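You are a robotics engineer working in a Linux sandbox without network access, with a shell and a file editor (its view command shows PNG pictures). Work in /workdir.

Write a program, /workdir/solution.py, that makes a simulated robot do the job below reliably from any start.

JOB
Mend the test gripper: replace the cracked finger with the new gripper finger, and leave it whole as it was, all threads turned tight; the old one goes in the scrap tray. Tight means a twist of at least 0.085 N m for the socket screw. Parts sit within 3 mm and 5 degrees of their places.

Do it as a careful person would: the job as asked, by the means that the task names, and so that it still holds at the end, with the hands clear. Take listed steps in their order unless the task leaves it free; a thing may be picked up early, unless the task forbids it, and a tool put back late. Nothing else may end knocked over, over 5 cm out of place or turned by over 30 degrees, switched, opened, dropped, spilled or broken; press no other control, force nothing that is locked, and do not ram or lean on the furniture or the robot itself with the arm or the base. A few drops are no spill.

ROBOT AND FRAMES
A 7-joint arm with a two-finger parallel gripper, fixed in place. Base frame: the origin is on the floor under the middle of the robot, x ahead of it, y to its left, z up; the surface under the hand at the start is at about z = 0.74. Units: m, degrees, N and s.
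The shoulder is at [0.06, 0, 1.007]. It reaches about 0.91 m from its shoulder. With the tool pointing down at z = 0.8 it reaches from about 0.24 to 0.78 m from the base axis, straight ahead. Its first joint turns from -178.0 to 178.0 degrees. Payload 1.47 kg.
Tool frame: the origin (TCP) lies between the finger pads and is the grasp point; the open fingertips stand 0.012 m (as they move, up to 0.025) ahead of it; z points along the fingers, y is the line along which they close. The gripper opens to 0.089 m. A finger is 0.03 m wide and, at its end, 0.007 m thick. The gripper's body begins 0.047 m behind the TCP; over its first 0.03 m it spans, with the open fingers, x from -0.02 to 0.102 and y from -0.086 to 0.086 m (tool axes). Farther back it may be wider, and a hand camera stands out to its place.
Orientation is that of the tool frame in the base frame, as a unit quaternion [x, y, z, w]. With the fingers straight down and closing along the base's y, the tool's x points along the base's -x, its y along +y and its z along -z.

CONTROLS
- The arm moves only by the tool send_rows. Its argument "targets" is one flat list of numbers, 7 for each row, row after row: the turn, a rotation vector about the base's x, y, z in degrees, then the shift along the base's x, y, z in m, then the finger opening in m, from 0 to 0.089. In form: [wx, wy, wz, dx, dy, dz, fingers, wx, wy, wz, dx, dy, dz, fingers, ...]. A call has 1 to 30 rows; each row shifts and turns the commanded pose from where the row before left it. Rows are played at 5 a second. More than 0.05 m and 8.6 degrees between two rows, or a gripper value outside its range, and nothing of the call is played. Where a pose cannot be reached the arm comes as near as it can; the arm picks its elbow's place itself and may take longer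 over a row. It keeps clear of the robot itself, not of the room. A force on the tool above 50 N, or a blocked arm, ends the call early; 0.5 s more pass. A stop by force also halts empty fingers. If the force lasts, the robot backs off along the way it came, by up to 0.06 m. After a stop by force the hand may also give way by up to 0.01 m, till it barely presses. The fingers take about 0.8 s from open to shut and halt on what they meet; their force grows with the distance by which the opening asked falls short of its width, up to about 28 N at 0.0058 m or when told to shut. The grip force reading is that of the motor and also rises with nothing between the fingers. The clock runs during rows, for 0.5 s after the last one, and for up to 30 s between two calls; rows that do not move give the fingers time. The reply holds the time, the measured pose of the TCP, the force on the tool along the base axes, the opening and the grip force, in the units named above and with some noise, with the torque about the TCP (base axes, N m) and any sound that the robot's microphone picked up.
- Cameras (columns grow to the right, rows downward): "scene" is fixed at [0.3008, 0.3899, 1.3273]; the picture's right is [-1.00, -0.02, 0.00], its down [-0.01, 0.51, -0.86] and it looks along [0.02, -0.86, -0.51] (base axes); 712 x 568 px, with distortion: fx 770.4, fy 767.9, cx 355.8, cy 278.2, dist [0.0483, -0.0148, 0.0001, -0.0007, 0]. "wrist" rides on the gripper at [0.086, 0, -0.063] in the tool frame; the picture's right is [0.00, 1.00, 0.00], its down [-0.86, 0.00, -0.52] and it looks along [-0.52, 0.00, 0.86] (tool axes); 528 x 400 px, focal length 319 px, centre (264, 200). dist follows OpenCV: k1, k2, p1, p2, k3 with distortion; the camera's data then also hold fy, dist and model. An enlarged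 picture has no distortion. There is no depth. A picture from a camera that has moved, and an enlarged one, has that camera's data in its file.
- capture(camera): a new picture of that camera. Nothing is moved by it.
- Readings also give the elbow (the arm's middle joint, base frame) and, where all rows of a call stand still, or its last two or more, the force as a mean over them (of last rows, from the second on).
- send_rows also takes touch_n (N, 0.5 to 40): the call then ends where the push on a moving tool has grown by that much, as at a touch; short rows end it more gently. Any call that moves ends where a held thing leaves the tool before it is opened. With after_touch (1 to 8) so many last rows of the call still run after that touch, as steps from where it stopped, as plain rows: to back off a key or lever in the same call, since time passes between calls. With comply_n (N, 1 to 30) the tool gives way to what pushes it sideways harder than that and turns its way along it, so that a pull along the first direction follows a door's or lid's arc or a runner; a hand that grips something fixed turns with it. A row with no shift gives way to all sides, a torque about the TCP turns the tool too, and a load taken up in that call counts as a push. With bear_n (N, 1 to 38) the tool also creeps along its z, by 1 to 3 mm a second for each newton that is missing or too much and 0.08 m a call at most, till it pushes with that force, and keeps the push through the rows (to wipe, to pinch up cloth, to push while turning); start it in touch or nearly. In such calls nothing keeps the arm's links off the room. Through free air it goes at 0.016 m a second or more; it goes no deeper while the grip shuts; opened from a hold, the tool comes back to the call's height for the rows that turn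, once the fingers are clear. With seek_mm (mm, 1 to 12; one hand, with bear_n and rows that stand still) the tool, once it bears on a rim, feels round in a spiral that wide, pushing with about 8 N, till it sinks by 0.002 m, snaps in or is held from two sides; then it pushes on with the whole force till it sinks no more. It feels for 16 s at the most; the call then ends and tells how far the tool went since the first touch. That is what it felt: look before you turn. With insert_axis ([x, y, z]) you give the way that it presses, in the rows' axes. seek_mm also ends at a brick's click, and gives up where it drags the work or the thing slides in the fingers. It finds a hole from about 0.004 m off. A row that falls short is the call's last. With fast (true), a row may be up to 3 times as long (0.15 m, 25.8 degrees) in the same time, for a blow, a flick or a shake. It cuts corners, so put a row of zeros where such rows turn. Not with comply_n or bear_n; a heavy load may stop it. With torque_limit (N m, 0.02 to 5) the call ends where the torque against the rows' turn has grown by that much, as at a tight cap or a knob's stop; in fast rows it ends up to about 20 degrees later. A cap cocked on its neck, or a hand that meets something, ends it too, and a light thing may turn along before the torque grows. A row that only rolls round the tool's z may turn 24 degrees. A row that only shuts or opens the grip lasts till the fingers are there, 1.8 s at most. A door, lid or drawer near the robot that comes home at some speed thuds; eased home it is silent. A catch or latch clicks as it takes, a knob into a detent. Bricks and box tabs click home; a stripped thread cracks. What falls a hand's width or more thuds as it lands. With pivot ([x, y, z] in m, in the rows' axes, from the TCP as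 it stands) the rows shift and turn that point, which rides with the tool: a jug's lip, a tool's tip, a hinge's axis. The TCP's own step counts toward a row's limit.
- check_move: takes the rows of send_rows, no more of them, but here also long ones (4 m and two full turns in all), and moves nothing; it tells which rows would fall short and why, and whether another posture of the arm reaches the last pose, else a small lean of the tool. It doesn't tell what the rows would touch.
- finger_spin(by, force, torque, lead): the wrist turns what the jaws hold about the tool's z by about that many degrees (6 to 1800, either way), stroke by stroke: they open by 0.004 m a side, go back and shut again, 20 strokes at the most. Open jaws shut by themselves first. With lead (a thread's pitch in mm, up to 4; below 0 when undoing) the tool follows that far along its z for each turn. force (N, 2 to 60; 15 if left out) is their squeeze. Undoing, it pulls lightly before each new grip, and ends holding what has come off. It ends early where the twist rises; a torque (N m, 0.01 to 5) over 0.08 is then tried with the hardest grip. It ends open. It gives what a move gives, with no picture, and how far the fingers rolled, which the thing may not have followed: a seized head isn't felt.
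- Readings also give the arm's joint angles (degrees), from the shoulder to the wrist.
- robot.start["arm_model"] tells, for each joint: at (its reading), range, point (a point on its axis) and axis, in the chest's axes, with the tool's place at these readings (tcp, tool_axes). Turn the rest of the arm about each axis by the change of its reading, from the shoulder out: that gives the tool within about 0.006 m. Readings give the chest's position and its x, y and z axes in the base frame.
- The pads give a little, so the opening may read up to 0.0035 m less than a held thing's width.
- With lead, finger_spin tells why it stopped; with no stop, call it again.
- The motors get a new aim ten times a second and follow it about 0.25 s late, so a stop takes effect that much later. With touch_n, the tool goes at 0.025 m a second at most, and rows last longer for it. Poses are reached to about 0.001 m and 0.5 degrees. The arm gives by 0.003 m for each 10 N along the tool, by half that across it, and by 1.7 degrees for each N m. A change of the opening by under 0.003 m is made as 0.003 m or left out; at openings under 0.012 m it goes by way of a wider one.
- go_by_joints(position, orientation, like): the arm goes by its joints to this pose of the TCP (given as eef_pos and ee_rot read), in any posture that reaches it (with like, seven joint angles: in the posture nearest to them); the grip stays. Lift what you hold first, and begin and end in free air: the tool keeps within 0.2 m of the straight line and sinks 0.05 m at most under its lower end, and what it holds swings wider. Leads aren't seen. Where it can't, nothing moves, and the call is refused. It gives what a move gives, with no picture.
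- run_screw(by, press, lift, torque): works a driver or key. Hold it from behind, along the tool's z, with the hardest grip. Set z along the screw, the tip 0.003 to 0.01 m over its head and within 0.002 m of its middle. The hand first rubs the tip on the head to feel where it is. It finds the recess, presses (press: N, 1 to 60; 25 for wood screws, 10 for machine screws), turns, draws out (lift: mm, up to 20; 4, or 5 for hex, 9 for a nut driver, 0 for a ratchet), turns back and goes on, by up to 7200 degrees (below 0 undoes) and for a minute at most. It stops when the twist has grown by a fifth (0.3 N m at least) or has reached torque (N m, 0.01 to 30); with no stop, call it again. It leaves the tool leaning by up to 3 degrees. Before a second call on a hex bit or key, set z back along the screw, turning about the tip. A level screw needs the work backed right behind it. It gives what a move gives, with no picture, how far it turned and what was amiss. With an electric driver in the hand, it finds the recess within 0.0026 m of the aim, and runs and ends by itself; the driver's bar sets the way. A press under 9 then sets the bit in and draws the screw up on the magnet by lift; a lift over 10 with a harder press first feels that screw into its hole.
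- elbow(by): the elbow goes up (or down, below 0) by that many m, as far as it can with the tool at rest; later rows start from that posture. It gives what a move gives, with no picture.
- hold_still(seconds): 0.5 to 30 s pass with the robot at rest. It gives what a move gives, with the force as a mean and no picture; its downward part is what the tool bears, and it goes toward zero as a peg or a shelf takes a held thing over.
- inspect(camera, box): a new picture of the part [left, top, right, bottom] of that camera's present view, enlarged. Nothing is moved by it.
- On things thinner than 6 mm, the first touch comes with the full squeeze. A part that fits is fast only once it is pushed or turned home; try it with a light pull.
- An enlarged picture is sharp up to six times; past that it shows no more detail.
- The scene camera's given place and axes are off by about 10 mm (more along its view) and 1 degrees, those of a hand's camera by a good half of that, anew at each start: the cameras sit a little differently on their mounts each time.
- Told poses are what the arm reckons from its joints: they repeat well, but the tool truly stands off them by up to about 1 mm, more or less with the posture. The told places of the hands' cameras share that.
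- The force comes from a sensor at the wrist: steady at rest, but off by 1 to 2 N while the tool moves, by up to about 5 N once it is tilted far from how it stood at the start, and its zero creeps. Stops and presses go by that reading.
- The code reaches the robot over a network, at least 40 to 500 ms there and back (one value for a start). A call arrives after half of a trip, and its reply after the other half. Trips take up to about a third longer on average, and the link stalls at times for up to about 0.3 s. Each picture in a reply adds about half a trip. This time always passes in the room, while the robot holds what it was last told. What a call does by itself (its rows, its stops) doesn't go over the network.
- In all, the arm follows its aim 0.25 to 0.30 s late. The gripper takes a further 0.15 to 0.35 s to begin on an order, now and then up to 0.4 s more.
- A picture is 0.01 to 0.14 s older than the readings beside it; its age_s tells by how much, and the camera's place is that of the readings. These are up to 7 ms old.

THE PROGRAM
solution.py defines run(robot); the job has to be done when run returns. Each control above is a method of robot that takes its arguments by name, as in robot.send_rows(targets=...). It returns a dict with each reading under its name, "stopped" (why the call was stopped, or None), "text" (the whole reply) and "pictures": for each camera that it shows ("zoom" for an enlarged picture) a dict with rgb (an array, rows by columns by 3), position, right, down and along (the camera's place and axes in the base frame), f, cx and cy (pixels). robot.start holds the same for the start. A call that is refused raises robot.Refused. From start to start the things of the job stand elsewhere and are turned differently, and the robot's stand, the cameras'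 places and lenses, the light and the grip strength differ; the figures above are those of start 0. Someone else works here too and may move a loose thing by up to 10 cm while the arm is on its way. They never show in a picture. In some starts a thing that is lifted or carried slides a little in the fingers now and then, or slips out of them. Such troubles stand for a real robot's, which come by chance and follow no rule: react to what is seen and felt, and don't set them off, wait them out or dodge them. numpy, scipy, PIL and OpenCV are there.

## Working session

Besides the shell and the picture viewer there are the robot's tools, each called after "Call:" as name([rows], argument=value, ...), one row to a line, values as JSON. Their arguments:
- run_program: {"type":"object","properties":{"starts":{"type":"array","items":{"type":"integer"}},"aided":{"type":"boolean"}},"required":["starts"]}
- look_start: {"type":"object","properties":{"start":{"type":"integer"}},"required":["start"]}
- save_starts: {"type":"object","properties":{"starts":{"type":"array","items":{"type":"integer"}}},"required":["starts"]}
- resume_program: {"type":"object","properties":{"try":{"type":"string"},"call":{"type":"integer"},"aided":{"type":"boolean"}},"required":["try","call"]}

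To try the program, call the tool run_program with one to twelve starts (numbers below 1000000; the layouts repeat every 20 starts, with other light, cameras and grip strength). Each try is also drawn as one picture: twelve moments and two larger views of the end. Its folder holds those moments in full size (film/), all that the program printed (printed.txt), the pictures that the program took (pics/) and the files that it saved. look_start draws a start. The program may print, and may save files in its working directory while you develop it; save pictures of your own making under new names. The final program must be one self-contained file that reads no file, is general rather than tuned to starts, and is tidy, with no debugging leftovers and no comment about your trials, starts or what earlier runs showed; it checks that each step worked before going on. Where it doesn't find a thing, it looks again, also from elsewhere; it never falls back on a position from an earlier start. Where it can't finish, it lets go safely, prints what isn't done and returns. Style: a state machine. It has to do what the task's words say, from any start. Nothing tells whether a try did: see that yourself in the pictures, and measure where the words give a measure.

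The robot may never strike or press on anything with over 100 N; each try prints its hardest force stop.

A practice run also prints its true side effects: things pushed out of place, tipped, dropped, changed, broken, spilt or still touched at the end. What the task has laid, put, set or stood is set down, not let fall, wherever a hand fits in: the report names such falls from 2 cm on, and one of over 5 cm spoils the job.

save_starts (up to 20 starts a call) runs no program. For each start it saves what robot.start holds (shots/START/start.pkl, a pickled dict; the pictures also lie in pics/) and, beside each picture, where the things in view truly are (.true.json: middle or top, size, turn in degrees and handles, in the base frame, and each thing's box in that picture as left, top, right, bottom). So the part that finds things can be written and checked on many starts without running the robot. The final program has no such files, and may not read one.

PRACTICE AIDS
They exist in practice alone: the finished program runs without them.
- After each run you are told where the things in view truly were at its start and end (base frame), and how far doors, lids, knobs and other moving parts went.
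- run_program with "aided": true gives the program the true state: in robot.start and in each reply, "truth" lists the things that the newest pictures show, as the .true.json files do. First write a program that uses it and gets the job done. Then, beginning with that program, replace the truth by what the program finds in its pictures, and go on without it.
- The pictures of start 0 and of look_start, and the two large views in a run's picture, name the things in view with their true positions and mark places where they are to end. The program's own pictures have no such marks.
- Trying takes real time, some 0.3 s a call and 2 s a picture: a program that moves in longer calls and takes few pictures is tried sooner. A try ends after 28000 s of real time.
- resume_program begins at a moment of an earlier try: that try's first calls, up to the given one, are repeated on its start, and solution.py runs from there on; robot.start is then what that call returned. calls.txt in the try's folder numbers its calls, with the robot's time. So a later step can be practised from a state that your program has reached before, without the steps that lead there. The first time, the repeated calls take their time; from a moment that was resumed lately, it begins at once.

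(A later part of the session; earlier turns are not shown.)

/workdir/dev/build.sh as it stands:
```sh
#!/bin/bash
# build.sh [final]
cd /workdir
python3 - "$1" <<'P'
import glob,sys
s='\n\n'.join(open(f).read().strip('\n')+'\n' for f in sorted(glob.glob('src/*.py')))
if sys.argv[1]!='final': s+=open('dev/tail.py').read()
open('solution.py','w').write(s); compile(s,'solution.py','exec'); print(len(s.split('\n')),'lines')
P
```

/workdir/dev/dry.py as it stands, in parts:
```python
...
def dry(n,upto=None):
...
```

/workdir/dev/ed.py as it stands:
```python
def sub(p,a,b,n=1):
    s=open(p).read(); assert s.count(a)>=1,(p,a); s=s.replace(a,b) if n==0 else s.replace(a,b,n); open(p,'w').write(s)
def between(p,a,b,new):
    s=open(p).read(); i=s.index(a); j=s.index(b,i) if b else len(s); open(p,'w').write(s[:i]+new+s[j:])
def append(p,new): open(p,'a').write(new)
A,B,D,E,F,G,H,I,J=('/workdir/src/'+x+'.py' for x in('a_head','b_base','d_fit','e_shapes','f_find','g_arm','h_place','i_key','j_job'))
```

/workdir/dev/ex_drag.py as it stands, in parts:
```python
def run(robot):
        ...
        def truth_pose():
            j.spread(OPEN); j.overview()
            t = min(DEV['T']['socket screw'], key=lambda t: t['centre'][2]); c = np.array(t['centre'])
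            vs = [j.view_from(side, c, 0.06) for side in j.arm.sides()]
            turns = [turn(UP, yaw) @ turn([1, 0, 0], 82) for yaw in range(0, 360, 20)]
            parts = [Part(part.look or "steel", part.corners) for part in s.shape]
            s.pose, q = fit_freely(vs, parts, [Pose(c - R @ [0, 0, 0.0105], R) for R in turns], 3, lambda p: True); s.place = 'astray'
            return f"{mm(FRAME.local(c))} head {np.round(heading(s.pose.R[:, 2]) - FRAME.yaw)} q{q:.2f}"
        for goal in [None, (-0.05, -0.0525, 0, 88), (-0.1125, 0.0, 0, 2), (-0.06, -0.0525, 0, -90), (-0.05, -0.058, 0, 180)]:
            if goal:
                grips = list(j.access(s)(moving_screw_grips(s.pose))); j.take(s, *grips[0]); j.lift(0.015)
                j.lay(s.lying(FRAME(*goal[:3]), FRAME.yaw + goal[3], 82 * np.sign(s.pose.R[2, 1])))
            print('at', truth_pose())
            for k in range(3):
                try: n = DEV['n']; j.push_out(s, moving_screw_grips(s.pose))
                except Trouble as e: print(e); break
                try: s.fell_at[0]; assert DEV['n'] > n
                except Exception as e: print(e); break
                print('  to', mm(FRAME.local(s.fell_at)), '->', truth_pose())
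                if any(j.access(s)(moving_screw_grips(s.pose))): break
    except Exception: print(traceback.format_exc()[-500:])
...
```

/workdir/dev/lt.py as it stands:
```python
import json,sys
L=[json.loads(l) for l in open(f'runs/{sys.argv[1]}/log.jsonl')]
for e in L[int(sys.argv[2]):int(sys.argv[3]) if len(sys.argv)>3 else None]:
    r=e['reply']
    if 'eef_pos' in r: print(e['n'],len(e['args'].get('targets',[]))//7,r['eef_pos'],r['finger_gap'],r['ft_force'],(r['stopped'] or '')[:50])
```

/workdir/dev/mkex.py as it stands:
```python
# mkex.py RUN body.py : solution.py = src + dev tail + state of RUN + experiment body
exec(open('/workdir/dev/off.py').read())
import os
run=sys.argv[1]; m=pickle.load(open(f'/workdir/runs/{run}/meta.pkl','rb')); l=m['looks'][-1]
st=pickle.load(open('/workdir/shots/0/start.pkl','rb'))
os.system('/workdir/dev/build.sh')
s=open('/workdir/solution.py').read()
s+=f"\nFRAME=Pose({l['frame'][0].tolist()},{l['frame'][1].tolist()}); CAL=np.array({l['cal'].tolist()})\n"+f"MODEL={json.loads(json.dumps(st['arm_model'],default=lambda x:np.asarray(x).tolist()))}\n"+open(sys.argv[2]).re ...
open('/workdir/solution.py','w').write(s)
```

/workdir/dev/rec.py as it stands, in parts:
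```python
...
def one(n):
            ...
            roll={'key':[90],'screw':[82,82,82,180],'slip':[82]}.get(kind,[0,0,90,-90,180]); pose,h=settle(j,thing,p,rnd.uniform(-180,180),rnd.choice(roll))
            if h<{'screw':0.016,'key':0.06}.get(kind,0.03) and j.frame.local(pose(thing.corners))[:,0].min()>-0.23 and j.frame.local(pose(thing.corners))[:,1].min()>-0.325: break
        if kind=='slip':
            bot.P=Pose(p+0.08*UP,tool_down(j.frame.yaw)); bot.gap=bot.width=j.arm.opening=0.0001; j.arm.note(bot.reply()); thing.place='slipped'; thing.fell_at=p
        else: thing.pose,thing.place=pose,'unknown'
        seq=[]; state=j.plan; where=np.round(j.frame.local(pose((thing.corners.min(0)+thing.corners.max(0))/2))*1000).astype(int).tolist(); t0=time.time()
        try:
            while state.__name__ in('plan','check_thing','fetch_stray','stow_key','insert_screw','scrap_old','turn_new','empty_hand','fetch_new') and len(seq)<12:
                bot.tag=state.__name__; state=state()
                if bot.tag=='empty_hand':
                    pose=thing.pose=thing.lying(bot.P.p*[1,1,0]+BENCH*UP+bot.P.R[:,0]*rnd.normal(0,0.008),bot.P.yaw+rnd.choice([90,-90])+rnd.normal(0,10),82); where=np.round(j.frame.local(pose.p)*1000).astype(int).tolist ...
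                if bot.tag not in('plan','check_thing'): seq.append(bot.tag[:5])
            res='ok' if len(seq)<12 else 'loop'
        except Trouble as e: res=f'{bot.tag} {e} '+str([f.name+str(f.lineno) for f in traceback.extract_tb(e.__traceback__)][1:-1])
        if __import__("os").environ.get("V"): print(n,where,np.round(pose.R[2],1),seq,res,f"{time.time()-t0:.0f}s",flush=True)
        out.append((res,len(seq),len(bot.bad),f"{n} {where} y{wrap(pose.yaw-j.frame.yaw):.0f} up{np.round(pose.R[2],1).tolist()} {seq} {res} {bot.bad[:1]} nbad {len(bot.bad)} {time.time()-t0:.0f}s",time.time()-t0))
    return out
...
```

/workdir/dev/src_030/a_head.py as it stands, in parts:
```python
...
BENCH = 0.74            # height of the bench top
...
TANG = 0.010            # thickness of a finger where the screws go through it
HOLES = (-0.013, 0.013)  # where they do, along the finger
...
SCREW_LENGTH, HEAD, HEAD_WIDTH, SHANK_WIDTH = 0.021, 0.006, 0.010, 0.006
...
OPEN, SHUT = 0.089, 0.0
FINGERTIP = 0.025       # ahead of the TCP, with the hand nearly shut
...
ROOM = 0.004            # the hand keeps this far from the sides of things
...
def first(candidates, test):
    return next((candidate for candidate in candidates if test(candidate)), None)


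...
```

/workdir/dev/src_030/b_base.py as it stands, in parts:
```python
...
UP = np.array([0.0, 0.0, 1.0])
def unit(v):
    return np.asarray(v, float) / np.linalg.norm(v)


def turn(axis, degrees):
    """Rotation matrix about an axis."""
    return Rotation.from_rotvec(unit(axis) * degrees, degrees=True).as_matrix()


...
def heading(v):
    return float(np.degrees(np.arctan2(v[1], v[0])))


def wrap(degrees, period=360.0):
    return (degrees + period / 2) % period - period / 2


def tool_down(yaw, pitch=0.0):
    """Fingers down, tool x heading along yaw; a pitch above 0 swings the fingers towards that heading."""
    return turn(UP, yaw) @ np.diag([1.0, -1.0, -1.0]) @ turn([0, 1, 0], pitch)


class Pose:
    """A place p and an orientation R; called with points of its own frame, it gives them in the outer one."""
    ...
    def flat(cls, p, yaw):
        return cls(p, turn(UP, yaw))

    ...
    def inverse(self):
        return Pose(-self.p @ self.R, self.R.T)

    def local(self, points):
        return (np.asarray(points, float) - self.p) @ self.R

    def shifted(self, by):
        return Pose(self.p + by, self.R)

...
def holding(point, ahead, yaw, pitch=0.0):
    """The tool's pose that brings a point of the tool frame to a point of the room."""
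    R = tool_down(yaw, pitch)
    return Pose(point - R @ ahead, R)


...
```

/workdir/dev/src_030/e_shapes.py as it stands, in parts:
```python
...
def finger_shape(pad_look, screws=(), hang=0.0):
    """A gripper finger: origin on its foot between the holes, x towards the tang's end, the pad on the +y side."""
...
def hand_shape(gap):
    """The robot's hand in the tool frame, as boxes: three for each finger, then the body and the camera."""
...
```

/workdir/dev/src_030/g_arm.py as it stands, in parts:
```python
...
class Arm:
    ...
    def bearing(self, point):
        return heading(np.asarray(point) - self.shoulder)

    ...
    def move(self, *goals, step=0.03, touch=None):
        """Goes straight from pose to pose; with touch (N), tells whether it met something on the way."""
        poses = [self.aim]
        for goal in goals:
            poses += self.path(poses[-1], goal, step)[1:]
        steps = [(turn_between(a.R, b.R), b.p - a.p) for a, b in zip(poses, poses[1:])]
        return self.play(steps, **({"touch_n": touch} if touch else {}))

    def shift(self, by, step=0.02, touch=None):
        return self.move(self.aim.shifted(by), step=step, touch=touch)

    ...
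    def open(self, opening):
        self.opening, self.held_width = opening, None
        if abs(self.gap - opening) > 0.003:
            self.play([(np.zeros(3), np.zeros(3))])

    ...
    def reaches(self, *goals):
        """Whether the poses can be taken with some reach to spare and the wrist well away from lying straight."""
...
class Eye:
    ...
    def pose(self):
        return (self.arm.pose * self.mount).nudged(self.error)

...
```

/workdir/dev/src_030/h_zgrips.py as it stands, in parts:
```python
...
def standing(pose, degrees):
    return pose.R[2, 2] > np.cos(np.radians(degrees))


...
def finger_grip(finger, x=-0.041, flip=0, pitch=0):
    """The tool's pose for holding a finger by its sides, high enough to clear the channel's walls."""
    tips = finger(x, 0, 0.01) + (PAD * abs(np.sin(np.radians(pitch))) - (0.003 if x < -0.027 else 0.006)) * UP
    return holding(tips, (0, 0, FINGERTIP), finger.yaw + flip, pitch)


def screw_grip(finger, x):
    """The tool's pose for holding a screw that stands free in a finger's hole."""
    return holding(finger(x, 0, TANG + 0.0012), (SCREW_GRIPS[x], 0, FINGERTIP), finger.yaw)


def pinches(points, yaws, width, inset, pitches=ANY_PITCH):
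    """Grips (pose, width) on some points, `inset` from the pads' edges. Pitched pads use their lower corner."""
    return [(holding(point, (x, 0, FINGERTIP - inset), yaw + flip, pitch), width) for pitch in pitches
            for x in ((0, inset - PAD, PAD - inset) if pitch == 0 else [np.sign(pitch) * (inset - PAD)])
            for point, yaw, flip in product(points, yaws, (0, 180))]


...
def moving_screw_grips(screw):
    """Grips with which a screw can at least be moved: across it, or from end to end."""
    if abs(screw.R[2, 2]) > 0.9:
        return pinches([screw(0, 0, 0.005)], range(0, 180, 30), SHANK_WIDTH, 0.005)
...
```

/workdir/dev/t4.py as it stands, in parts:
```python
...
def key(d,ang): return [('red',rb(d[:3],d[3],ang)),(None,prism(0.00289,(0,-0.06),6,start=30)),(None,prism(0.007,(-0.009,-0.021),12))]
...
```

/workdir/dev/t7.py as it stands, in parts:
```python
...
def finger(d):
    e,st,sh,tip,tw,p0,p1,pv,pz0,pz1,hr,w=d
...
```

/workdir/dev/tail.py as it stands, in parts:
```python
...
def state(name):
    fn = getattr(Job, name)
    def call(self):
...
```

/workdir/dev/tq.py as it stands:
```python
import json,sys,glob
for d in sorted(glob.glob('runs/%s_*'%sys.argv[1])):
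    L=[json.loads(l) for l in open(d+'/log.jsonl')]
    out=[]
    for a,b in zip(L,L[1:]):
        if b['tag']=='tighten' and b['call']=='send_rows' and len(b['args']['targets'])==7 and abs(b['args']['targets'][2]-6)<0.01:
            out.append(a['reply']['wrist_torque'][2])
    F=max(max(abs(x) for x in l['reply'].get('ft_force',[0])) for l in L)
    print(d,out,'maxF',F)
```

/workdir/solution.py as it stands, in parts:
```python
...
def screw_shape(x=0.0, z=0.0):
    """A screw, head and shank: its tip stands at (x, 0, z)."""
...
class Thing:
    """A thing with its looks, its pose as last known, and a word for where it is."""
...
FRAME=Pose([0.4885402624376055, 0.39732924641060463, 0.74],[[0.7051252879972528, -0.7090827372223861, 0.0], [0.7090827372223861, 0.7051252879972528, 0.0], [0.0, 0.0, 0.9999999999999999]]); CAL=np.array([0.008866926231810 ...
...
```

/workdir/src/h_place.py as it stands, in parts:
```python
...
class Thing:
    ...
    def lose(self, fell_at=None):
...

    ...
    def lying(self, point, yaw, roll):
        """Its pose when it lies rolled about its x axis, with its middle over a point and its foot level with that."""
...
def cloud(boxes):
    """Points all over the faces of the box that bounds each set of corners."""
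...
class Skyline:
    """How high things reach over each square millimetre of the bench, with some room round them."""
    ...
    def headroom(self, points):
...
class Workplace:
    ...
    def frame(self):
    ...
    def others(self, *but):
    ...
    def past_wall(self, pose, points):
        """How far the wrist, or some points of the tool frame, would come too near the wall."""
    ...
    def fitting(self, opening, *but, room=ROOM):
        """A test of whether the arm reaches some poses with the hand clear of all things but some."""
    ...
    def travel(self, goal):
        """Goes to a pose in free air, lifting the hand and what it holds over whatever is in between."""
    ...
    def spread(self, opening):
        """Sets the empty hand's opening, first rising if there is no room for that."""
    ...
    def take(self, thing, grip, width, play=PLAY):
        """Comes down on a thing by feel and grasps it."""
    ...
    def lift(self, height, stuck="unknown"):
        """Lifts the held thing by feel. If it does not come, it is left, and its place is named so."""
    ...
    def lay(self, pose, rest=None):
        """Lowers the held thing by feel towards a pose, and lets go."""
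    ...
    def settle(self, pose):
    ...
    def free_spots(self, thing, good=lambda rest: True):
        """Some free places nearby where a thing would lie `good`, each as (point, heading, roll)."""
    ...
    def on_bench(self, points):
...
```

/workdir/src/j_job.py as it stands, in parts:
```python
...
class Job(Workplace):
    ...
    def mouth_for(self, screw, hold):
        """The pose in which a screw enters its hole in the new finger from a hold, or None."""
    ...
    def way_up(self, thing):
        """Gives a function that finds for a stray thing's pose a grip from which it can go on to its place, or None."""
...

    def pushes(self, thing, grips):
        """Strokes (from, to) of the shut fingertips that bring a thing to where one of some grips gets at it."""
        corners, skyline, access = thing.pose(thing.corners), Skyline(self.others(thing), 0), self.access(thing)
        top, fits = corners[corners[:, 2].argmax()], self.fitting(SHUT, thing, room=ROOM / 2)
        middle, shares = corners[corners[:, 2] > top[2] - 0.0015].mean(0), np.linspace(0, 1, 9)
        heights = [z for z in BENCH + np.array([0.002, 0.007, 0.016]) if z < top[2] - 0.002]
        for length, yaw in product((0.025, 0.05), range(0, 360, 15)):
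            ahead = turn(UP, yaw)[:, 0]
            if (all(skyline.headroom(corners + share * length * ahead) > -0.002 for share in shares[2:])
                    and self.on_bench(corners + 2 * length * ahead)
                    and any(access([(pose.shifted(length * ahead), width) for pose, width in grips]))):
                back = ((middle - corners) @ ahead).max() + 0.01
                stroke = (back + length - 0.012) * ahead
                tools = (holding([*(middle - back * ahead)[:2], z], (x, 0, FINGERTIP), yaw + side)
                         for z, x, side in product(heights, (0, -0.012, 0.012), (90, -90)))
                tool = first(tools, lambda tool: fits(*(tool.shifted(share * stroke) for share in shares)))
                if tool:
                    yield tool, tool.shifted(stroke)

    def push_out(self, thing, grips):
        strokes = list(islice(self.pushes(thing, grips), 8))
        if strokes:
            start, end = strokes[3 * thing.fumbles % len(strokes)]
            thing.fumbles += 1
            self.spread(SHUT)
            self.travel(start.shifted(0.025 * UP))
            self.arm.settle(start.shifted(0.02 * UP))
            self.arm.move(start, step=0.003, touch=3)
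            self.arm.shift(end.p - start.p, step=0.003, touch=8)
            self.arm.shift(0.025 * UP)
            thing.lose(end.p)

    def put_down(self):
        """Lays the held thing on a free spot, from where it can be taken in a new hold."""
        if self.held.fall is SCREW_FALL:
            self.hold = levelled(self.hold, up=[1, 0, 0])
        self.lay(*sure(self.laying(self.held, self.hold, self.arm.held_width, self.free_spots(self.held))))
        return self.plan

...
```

```bash
cd /workdir; export OMP_NUM_THREADS=1; python3 - <<'E'
exec(open('/workdir/dev/ed.py').read())
between(J,'    def pushes(self','    def push_out','''    def strokes(self, thing, grips):
        """Strokes (start, way) of the shut fingertips that push a thing to where one of some grips gets at it."""
        def leads_out(way):
            return (all(skyline.headroom(corners + share * way) > -0.002 for share in shares[2:])
                    and self.on_bench(corners + 2 * way)
                    and any(access([(pose.shifted(0.7 * way), width) for pose, width in grips])))

        corners, skyline, access = thing.pose(thing.corners), Skyline(self.others(thing), 0), self.access(thing)
        top = corners[corners[:, 2] > corners[:, 2].max() - 0.0015].mean(0)
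        fits, shares = self.fitting(SHUT, thing, room=ROOM / 2), np.linspace(0, 1, 9)
        ways = [length * turn(UP, yaw)[:, 0] for length, yaw in product((0.03, 0.06), range(0, 360, 15))]
        heights = [z for z in BENCH + np.array([0.002, 0.007, 0.016]) if z < top[2] - 0.0015]
        for z, way in product(heights, filter(leads_out, ways)):
            back = (((top - corners) @ unit(way)).max() + 0.01) * unit(way)
            way = back + way - 0.012 * unit(way)
            tools = (holding([*(top - back)[:2], z], (x, 0, FINGERTIP), heading(way) + side)
                     for x, side in product((0, -0.012, 0.012), (90, -90)))
            start = first(tools, lambda tool: fits(*(tool.shifted(share * way) for share in shares)))
            if start:
                yield start, way

''')
between(J,'    def push_out','    def put_down','''    def push_out(self, thing, grips):
        """Pushes a thing into the open, if there is a way. Each fumble passes over some of the strokes."""
        strokes = list(islice(self.strokes(thing, grips), 8))
        if strokes:
            start, way = strokes[3 * thing.fumbles % len(strokes)]
            thing.fumbles += 1
            self.spread(SHUT)
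            self.travel(start.shifted(0.025 * UP))
            self.arm.settle(start.shifted(0.02 * UP))
            self.arm.move(start, step=0.003, touch=3)
            self.arm.shift(way, step=0.003, touch=8)
            self.arm.shift(0.025 * UP)
            thing.lose(start.p + way)

''')
s=open('/workdir/dev/ex_drag.py').read()
i=s.index('            if goal:'); k=s.index("            print('at'")
s=s[:i]+'''            for _ in range(3 * bool(goal)):
                try:
                    grips = list(j.access(s)(moving_screw_grips(s.pose))); j.take(s, *grips[0]); j.lift(0.015)
                    j.lay(s.lying(FRAME(*goal[:3]), FRAME.yaw + goal[3], 82 * np.sign(s.pose.R[2, 1]))); break
                except Trouble as e: print(e); j.held = j.arm.held_width = None; j.arm.open(0.02); truth_pose()
            s.fumbles = 0
'''+s[k:]
s=s.replace("(-0.06, -0.0525, 0, -90), (-0.05, -0.058, 0, 180)]","(-0.06, -0.0525, 0, -90), (-0.05, -0.058, 0, 180), (-0.06, -0.03, 0.006, 90)]")
open('/workdir/dev/ex_drag.py','w').write(s)
E
python3 dev/mkex.py 030_start103 dev/ex_drag.py
```

```text
2203 lines
```

Call:
resume_program(try="030_start103", call=219, aided=true)

```text
start 103: the program ran to its end; ended at 882 s after 247 calls; force stops 0; side effects: none; picture: runs/035_start103/film.png
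truly, at the start (base frame, m): gripper finger middle [0.458, 0.197, 0.75], turned 26.0 degrees; socket screw middle [0.497, 0.407, 0.773], turned -45.0 degrees; socket screw middle [0.479, 0.388, 0.773], turned -45.0 degrees; cracked finger middle [0.46, 0.373, 0.778], turned -45.0 degrees; scrap top [0.329, 0.527, 0.744], turned -45.0 degrees; motor driver middle [0.11, 0.583, 0.753], turned -45.0 degrees; plug-in relay middle [0.187, 0.619, 0.758], turned -45.0 degrees; motor driver middle [0.06, 0.633, 0.755], turned -45.0 degrees; plug-in relay middle [0.235, 0.667, 0.758], turned -45.0 degrees; motor driver middle [0.011, 0.682, 0.753], turned -45.0 degrees; scrap tray middle [0.329, 0.527, 0.754], turned -45.0 degrees; processor card middle [0.3, 0.722, 0.776], turned -45.0 degrees; card stand middle [0.302, 0.723, 0.748], turned -45.0 degrees
truly, at the end (base frame, m): gripper finger middle [0.458, 0.197, 0.75], turned 26.0 degrees; socket screw middle [0.498, 0.406, 0.778], turned 64.0 degrees; socket screw middle [0.468, 0.343, 0.752], turned -40.0 degrees; cracked finger middle [0.458, 0.375, 0.779], turned -49.0 degrees; scrap top [0.329, 0.527, 0.744], turned -45.0 degrees; hex key middle [0.65, 0.273, 0.797], turned 146.0 degrees; tool block middle [0.627, 0.289, 0.756], turned -34.0 degrees; scrap tray middle [0.329, 0.527, 0.754], turned -45.0 degrees; leaflet middle [0.61, 0.662, 0.873], turned -42.0 degrees; plug-in relay middle [0.187, 0.619, 0.758], turned -45.0 degrees; plug-in relay middle [0.235, 0.667, 0.758], turned -45.0 degrees; processor card middle [0.3, 0.722, 0.776], turned -45.0 degrees; card stand middle [0.302, 0.723, 0.748], turned -45.0 degrees; motor driver middle [0.11, 0.583, 0.753], turned -45.0 degrees
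[([12.8, 0.8, 38.0], 0, 8), ([-84.2, -50.5, 4.0], 81, -76)]
at [-84.2, -50.5, 4.0] head -168.0 q0.82
  to [-81.5, -71.2, 32.0] -> [-69.3, -49.9, 4.0] head -165.0 q0.81
  to [-68.7, -72.2, 32.0] -> [-69.4, -62.6, 4.0] head -172.0 q0.76
at [-51.0, -51.3, 4.0] head 2.0 q0.81
  to [-30.5, -64.1, 32.0] -> [-43.9, -64.1, 4.0] head 11.0 q0.86
at [-110.9, 0.5, 4.0] head -92.0 q0.89
  to [-127.7, 6.3, 32.0] -> [-117.9, 25.9, 4.0] head -95.0 q0.88
at [-56.0, -64.7, 4.0] head -158.0 q0.81
  to [-58.5, -89.4, 27.0] -> [-38.3, -72.6, 4.0] head -91.0 q0.93
at [-48.2, -58.4, 4.0] head 94.0 q0.80
  to [-35.4, -62.7, 32.0] -> [-44.7, -84.6, 4.0] head 38.0 q0.80
at [-62.2, -30.1, 12.0] head -3.0 q0.89
  to [-33.3, -38.2, 32.0] -> [-53.0, -23.7, 12.0] head 14.0 q0.89
```

```bash
cd /workdir; python3 - <<'E'
import json,numpy as np
L=[json.loads(l) for l in open('runs/035_start103/log.jsonl')]
last=None
for e in L:
    r=e['reply']
    for t in r.get('truth') or []:
        if t['name']=='cracked finger':
            k=(tuple(np.round(t['centre'],3).tolist()),round(t['yaw']))
            if k!=last: print(e['n'],k); last=k
    if e['args'].get('touch_n')==8: print('   push',e['n'],r['ft_force'],(r['stopped'] or '')[:30])
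E
grep -h "lay " runs/035_start103/notes.txt
```

```text
1 ((0.46, 0.373, 0.778), -45)
   push 19 [0.1, -0.4, -0.9] 
   push 37 [0.5, -0.4, 2.1] 
   push 78 [-1.1, -1.1, 5.2] 
   push 115 [0.4, 0.1, 0.0] 
   push 153 [0.0, -0.1, -0.2] 
   push 196 [0.6, -0.5, -0.4] 
217 ((0.46, 0.373, 0.778), -46)
218 ((0.458, 0.375, 0.779), -49)
   push 233 [0.1, 0.4, 0.5] stopped in row 11: the force o
[63 t512]    lay [-60.4, -52.1, 2.9] y88
[98 t586]    lay [-112.9, 10.4, 2.9] y2
[137 t665]    lay [-49.6, -52.5, 2.9] y-90
[175 t748]    lay [-50.0, -68.4, 2.9] y-180
[218 t830]    lay [-70.4, -30.0, 8.9] y90
```

```bash
cd /workdir; export OMP_NUM_THREADS=1
python3 - <<'E'
exec(open('/workdir/dev/ed.py').read())
sub('/workdir/dev/rec.py',"""                bot.tag=state.__name__; state=state()
""","""                bot.tag=state.__name__
                try: state=state()
                except Trouble as e:
                    if 'could not get at' not in str(e) or thing.place!='unknown': raise
                    c=thing.pose(thing.corners); top=c[c[:,2]>c[:,2].max()-0.0015].mean(0); d=(thing.fell_at-top)*[1,1,0]
                    thing.pose=thing.pose.shifted(d+0.012*unit(d)); thing.fell_at=None; seq.append('push'); state=j.plan; continue
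""")
E
awk 'length>120' src/*.py; dev/build.sh; (time N=30 python3 dev/rec.py screw 6) > dev/rec_screw.txt 2>&1 &
sleep 570; cat dev/rec_screw.txt
```

```text
2203 lines
```

```bash
cd /workdir; sleep 120; cat dev/rec_screw.txt | cut -c1-200
```

```text
(no output)
```

```bash
cd /workdir; pgrep -fa rec.py; sleep 200; cat dev/rec_screw.txt | cut -c1-200
```

```text
screw Counter({'ok': 105, "fetch_stray the hand could not get at the rear screw ['fetch_stray475']": 6, "fetch_stray the hand could not get at the front screw ['fetch_stray475']": 6, 'loop': 3}) Count
0 [-51, -62, 4] y-72 up[0.0, 1.0, 0.1] ['fetch', 'fetch', 'inser'] ok [('fetch_stray', [-0.118, -0.132, 0.011], None, 'yaw', 158, 'z', [0.05, 0.13, -0.99], 'r', np.float64(0.466), 'w', np.float64(0.45
2 [-32, 44, 10] y20 up[0.0, 1.0, 0.1] [] fetch_stray the hand could not get at the rear screw ['fetch_stray475'] [] nbad 0 8s
3 [-96, -57, 4] y-84 up[0.0, 1.0, 0.1] ['fetch', 'fetch', 'inser'] ok [('fetch_stray', [-0.176, 0.157, 0.048], None, 'yaw', 164, 'z', [-0.2, 0.21, -0.96], 'r', np.float64(0.429), 'w', np.float64(0.489
3 [-60, -17, 10] y-55 up[0.0, 1.0, 0.1] [] fetch_stray the hand could not get at the rear screw ['fetch_stray475'] [] nbad 0 9s
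4 [-85, -151, 4] y84 up[0.0, 1.0, 0.1] ['push', 'fetch', 'fetch', 'inser'] ok [] nbad 0 38s
5 [-98, -138, 4] y154 up[0.0, 1.0, 0.1] ['push', 'push', 'push', 'push'] fetch_stray the hand could not get at the front screw ['fetch_stray475'] [] nbad 0 64s
5 [-31, -43, 10] y10 up[0.0, 1.0, 0.1] ['push', 'push', 'push', 'push', 'push', 'push', 'push', 'push', 'push', 'push', 'push', 'push'] loop [] nbad 0 146s
5 [-62, -97, 4] y-127 up[0.0, 1.0, 0.1] ['push', 'push', 'push', 'push', 'push', 'push', 'push', 'push', 'push', 'push', 'push', 'push'] loop [] nbad 0 158s
5 [-67, -155, 4] y-143 up[0.0, 1.0, 0.1] ['push', 'push', 'push', 'push', 'push', 'push', 'push', 'push', 'push', 'push', 'push', 'push'] loop [] nbad 0 158s
5 [-66, -73, 4] y-111 up[0.0, 1.0, 0.1] ['push', 'push', 'push', 'push', 'push', 'push', 'push', 'push', 'push'] fetch_stray the hand could not get at the front screw ['fetch_stray475'] [] nbad 0 84s
5 [-58, -163, 4] y140 up[0.0, 1.0, 0.1] [] fetch_stray the hand could not get at the rear screw ['fetch_stray475'] [] nbad 0 8s
8 [-1, -26, 10] y-93 up[0.0, 1.0, 0.1] [] fetch_stray the hand could not get at the rear screw ['fetch_stray475'] [] nbad 0 8s
10 [-14, -24, 16] y-33 up[0.0, 0.0, -1.0] ['push', 'fetch', 'fetch', 'inser'] ok [('fetch_stray', [-0.173, 0.031, 0.048], None, 'yaw', -163, 'z', [0.01, -0.13, -0.99], 'r', np.float64(0.315), 'w', np.
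11 [-16, 45, 10] y-82 up[0.0, 1.0, 0.1] [] fetch_stray the hand could not get at the front screw ['fetch_stray475'] [] nbad 0 8s
12 [-121, 52, 11] y-62 up[0.0, 0.0, -1.0] [] fetch_stray the hand could not get at the front screw ['fetch_stray475'] [] nbad 0 14s
12 [-120, 18, 4] y116 up[0.0, 1.0, 0.1] [] fetch_stray the hand could not get at the rear screw ['fetch_stray475'] [] nbad 0 13s
12 [-124, -21, 4] y-32 up[0.0, 1.0, 0.1] [] fetch_stray the hand could not get at the front screw ['fetch_stray475'] [] nbad 0 13s
13 [-61, 21, 16] y118 up[0.0, 0.0, -1.0] [] fetch_stray the hand could not get at the front screw ['fetch_stray475'] [] nbad 0 9s
14 [-39, -66, 4] y89 up[0.0, 1.0, 0.1] ['fetch', 'fetch', 'inser'] ok [('fetch_stray', [-0.152, 0.013, 0.046], None, 'yaw', -160, 'z', [0.05, -0.13, -0.99], 'r', np.float64(0.441), 'w', np.float64(0.4
18 [-1, -192, 4] y91 up[0.0, 1.0, 0.1] [] fetch_stray the hand could not get at the rear screw ['fetch_stray475'] [] nbad 0 8s

real	14m54.528s
user	25m36.816s
sys	0m3.156s
```

```bash
cd /workdir; export OMP_NUM_THREADS=1; cat > dev/t24.py <<'E'
src=open('/workdir/dev/dry.py').read().rsplit('for n in',1)[0]; exec(src)
import io,contextlib
from multiprocessing import Pool
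def one(n):
    with contextlib.redirect_stdout(io.StringIO()): j,bot=dry(n,'take_screw')
    o=f"{n} new {np.round(j.frame.local(j.new.pose.p)[:2],2)} y{wrap(j.new.pose.yaw-j.frame.yaw):.0f} r{np.linalg.norm(j.new.pose.p[:2]-[0.06,0]):.2f}"
    for x in HOLES:
        s=j.screws[x]
        if x>0: j.screws[HOLES[0]].place='new finger'; j.screws[HOLES[0]].pose=None; j.new.shape=finger_shape('blue',[HOLES[0]])
        s.pose=s.lying(j.frame(-0.06,-0.09,0),0,82); s.place='astray'; t=time.time()
        w=j.way_up(s); spots=j.free_spots(s,w)
        g=pinches([s.pose(0,0,0.0195)],[s.pose.yaw+90],HEAD_WIDTH,0.004,(65,60))
        o+=f" | spots {len(spots)} mouth {[int(j.mouth_for(s,p.inverse()*s.pose) is not None) for p,_ in g]} {time.time()-t:.0f}s"
    return o
with Pool(2) as p: print('\n'.join(p.map(one,list(map(int,sys.argv[1:])) or range(20),1)))
E
python3 dev/t24.py
```

```text
0 new [-0.21 -0.02] y133 r0.33 | spots 66 mouth [1, 0, 1, 0] 9s | spots 64 mouth [1, 0, 1, 0] 9s
1 new [-0.1  -0.15] y-96 r0.61 | spots 30 mouth [1, 0, 1, 0] 5s | spots 30 mouth [1, 0, 1, 0] 5s
2 new [-0.14 -0.15] y-90 r0.38 | spots 26 mouth [1, 0, 1, 0] 4s | spots 26 mouth [1, 0, 1, 0] 4s
3 new [-0.15 -0.09] y71 r0.45 | spots 34 mouth [1, 0, 1, 0] 4s | spots 34 mouth [1, 0, 1, 0] 4s
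4 new [-0.04 -0.2 ] y-63 r0.61 | spots 54 mouth [1, 0, 1, 0] 8s | spots 54 mouth [1, 0, 1, 0] 8s
5 new [-0.07 -0.2 ] y0 r0.49 | spots 0 mouth [0, 0, 0, 0] 8s | spots 0 mouth [0, 0, 0, 0] 8s
6 new [-0.12 -0.17] y-180 r0.49 | spots 44 mouth [1, 0, 1, 0] 6s | spots 44 mouth [1, 0, 1, 0] 6s
7 new [-0.07 -0.15] y-18 r0.52 | spots 48 mouth [1, 0, 1, 0] 5s | spots 48 mouth [1, 0, 1, 0] 6s
8 new [-0.08 -0.14] y55 r0.39 | spots 26 mouth [1, 0, 1, 0] 5s | spots 26 mouth [1, 0, 1, 0] 5s
9 new [-0.16 -0.19] y-126 r0.52 | spots 50 mouth [1, 0, 1, 0] 6s | spots 50 mouth [1, 0, 1, 0] 6s
10 new [-0.11 -0.12] y-140 r0.46 | spots 38 mouth [1, 0, 1, 0] 6s | spots 36 mouth [1, 0, 1, 0] 6s
11 new [-0.17 -0.15] y134 r0.49 | spots 38 mouth [1, 0, 1, 0] 5s | spots 38 mouth [1, 0, 1, 0] 5s
12 new [-0.14  0.  ] y-90 r0.39 | spots 32 mouth [1, 0, 1, 0] 9s | spots 30 mouth [1, 0, 1, 0] 9s
13 new [-0.11 -0.1 ] y6 r0.45 | spots 70 mouth [1, 0, 1, 0] 8s | spots 70 mouth [1, 0, 1, 0] 8s
14 new [-0.07 -0.13] y52 r0.58 | spots 32 mouth [1, 0, 1, 0] 4s | spots 32 mouth [1, 0, 1, 0] 4s
15 new [-0.16 -0.2 ] y-120 r0.53 | spots 34 mouth [1, 0, 1, 0] 4s | spots 34 mouth [1, 0, 1, 0] 4s
16 new [-0.06 -0.16] y92 r0.48 | spots 64 mouth [1, 0, 1, 0] 8s | spots 64 mouth [1, 0, 1, 0] 8s
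17 new [-0.12 -0.21] y-29 r0.41 | spots 42 mouth [1, 0, 1, 0] 8s | spots 42 mouth [1, 0, 1, 0] 8s
18 new [-0.07 -0.2 ] y-120 r0.50 | spots 40 mouth [1, 0, 1, 0] 7s | spots 40 mouth [1, 0, 1, 0] 7s
19 new [-0.14 -0.09] y168 r0.47 | spots 54 mouth [1, 0, 1, 0] 8s | spots 52 mouth [1, 0, 1, 0] 8s
```

```bash
cd /workdir; export OMP_NUM_THREADS=1; cat > dev/t25.py <<'E'
src=open('/workdir/dev/dry.py').read().rsplit('for n in',1)[0]; exec(src)
import io,contextlib
for n in map(int,sys.argv[1:]):
    with contextlib.redirect_stdout(io.StringIO()): j,bot=dry(n,'take_screw')
    print('block',np.round(j.frame.local(j.block.pose.p),3),'key',np.round(j.frame.local(j.key.pose.p),3),'bearing',j.arm.bearing(j.new.pose.p)-j.frame.yaw)
    s=j.screws[HOLES[0]]; s.pose=s.lying(j.frame(-0.06,-0.09,0),0,82); s.place='astray'
    for k,(p,_) in enumerate(pinches([s.pose(0,0,0.0195)],[s.pose.yaw+90],HEAD_WIDTH,0.004,(65,))):
        hold=p.inverse()*s.pose; sk=Skyline(j.others(s),0.002); hand=cloud(hand_shape(HEAD_WIDTH)); o=[]
        for skew in range(-180,180,30):
            T=Pose.flat(j.new.pose(HOLES[0],0,TANG-0.007),skew)*hold.inverse()
            o.append(f"{wrap(T.yaw-j.frame.yaw):.0f}:{sk.headroom(T(hand))*1000:.0f}/{j.past_wall(T,hand)*1000:.0f}/{int(j.arm.reaches(T))}")
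        print(round(np.degrees(np.arccos(-T.R[2,2]))),o)
E
python3 dev/t25.py 5 18
```

```text
block [-0.001 -0.141  0.   ] key [ 0.    -0.167  0.006] bearing -20.73935738231833
17 ['-135:-9/10/1', '-105:-6/34/1', '-75:-1/34/1', '-45:-44/10/1', '-15:-32/0/1', '15:-51/0/1', '45:-38/0/1', '75:-49/0/1', '105:-5/0/1', '135:-9/0/1', '165:-9/0/0', '-165:-9/0/1']
147 ['-135:-159/61/0', '-105:-139/104/0', '-75:-139/104/0', '-45:-139/61/0', '-15:-247/0/0', '15:-237/0/0', '45:-237/0/0', '75:-245/0/0', '105:-139/0/0', '135:-159/0/0', '165:-159/0/0', '-165:-159/0/0']
block [ 0.043 -0.178  0.   ] key [ 0.048 -0.203  0.006] bearing -46.569338763154896
17 ['-90:1/25/1', '-60:-0/12/1', '-30:-43/0/1', '0:-54/0/1', '30:-9/0/1', '60:-9/0/1', '90:-9/0/1', '120:-8/0/0', '150:-5/0/0', '-180:-0/0/1', '-150:1/0/1', '-120:1/12/1']
147 ['-90:-139/97/0', '-60:-148/74/0', '-30:-226/13/0', '0:-224/0/0', '30:-229/0/0', '60:-159/0/0', '90:-159/0/0', '120:-139/0/0', '150:-139/0/0', '-180:-139/0/0', '-150:-139/13/0', '-120:-139/74/0']
```

```bash
cd /workdir; export OMP_NUM_THREADS=1; cat > dev/t26.py <<'E'
exec(open('/workdir/solution.py').read().split('# ====')[0])
s=Thing('s','x',screw_shape()); s.pose=s.lying(np.zeros(3),0,82)
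p,_=pinches([s.pose(0,0,0.0195)],[s.pose.yaw+90],HEAD_WIDTH,0.004,(65,))[0]
T=Pose.flat(np.zeros(3),0)*(p.inverse()*s.pose).inverse()
print(T.yaw,np.round(T.R-tool_down(T.yaw,-17),2).any(),np.round(T.R-tool_down(T.yaw,17),2).any(),T.local([0,0,0.0195]))
E
python3 dev/t26.py; sed -n '/^def tool_down/,/^def holding/p' src/b_base.py
```

```text
90.0 False True [-1.1000000e-02 -1.6944217e-33  2.1000000e-02]
def tool_down(yaw, pitch=0.0):
    """Fingers down, tool x heading along yaw; a pitch above 0 swings the fingers towards that heading."""
    return turn(UP, yaw) @ np.diag([1.0, -1.0, -1.0]) @ turn([0, 1, 0], pitch)


class Pose:
    """A place p and an orientation R; called with points of its own frame, it gives them in the outer one."""

    def __init__(self, p, R):
        self.p, self.R = np.array(p, float), np.array(R, float)

    @classmethod
    def flat(cls, p, yaw):
        return cls(p, turn(UP, yaw))

    def __call__(self, *points):
        return np.asarray(points if len(points) == 3 else points[0], float) @ self.R.T + self.p

    def __mul__(self, inner):
        return Pose(self(inner.p), self.R @ inner.R)

    def inverse(self):
        return Pose(-self.p @ self.R, self.R.T)

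    def local(self, points):
        return (np.asarray(points, float) - self.p) @ self.R

    def shifted(self, by):
        return Pose(self.p + by, self.R)

    def nudged(self, six):
        """Turned (radians) and shifted in its own axes."""
        return self * Pose(six[3:6], Rotation.from_rotvec(six[:3]).as_matrix())

    @property
    def yaw(self):
        return heading(self.R[:, 0])


def holding(point, ahead, yaw, pitch=0.0):
```

```bash
cd /workdir; export OMP_NUM_THREADS=1; python3 - <<'E'
exec(open('/workdir/dev/ed.py').read())
between(J,'''        """Whether the new finger, lying so''','    def turn_new','''        """Whether the new finger, lying so, can be given its screws, by a leaning hand too, and be picked up."""
        grips = [finger_grip(finger), finger_grip(finger).shifted(0.06 * UP), *(screw_grip(finger, x) for x in HOLES)]
        leaning = ([holding(finger(x, 0, 0.023), (-0.011, 0, 0.021), finger.yaw + skew, -17) for x in HOLES]
                   for skew in (0, -30, 30, -60, 60))
        return standing(finger, 5) and fits(*grips) and any(fits(*poses) for poses in leaning)

''')
E
dev/build.sh; python3 dev/dry.py 2>&1 | cut -c1-100 | grep -v "^[0-9]* t[0-9]* <"; python3 dev/t24.py 2 5 6 12 15 18
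```

```text
2205 lines
2 t826 turn_new <[-0.14 -0.15],-90> <0,31> <-0,31> finish [] 0 []
5 t819 turn_new <[-0.13 -0.2 ],-120> <0,4> <-0,4> finish [] 0 []
6 t848 turn_new <[-0.12 -0.17],-180> <-0,10> <-0,10> finish [] 0 []
12 t829 turn_new <[-0.14  0.  ],-90> <-0,0> <0,0> finish [] 0 []
15 t832 turn_new <[-0.16 -0.2 ],-120> <0,-3> <-0,-3> finish [] 0 []
18 t827 turn_new <[-0.07 -0.2 ],-120> <-0,12> <-0,12> finish [] 0 []
2 new [-0.14 -0.15] y-90 r0.38 | spots 26 mouth [1, 0, 1, 0] 6s | spots 26 mouth [1, 0, 1, 0] 5s
5 new [-0.13 -0.2 ] y-120 r0.44 | spots 38 mouth [1, 0, 1, 0] 6s | spots 38 mouth [1, 0, 1, 0] 6s
6 new [-0.12 -0.17] y-180 r0.49 | spots 44 mouth [1, 0, 1, 0] 7s | spots 44 mouth [1, 0, 1, 0] 7s
12 new [-0.14  0.  ] y-90 r0.39 | spots 32 mouth [1, 0, 1, 0] 11s | spots 30 mouth [1, 0, 1, 0] 11s
15 new [-0.16 -0.2 ] y-120 r0.53 | spots 34 mouth [1, 0, 1, 0] 4s | spots 34 mouth [1, 0, 1, 0] 4s
18 new [-0.07 -0.2 ] y-120 r0.50 | spots 40 mouth [1, 0, 1, 0] 9s | spots 40 mouth [1, 0, 1, 0] 9s
```

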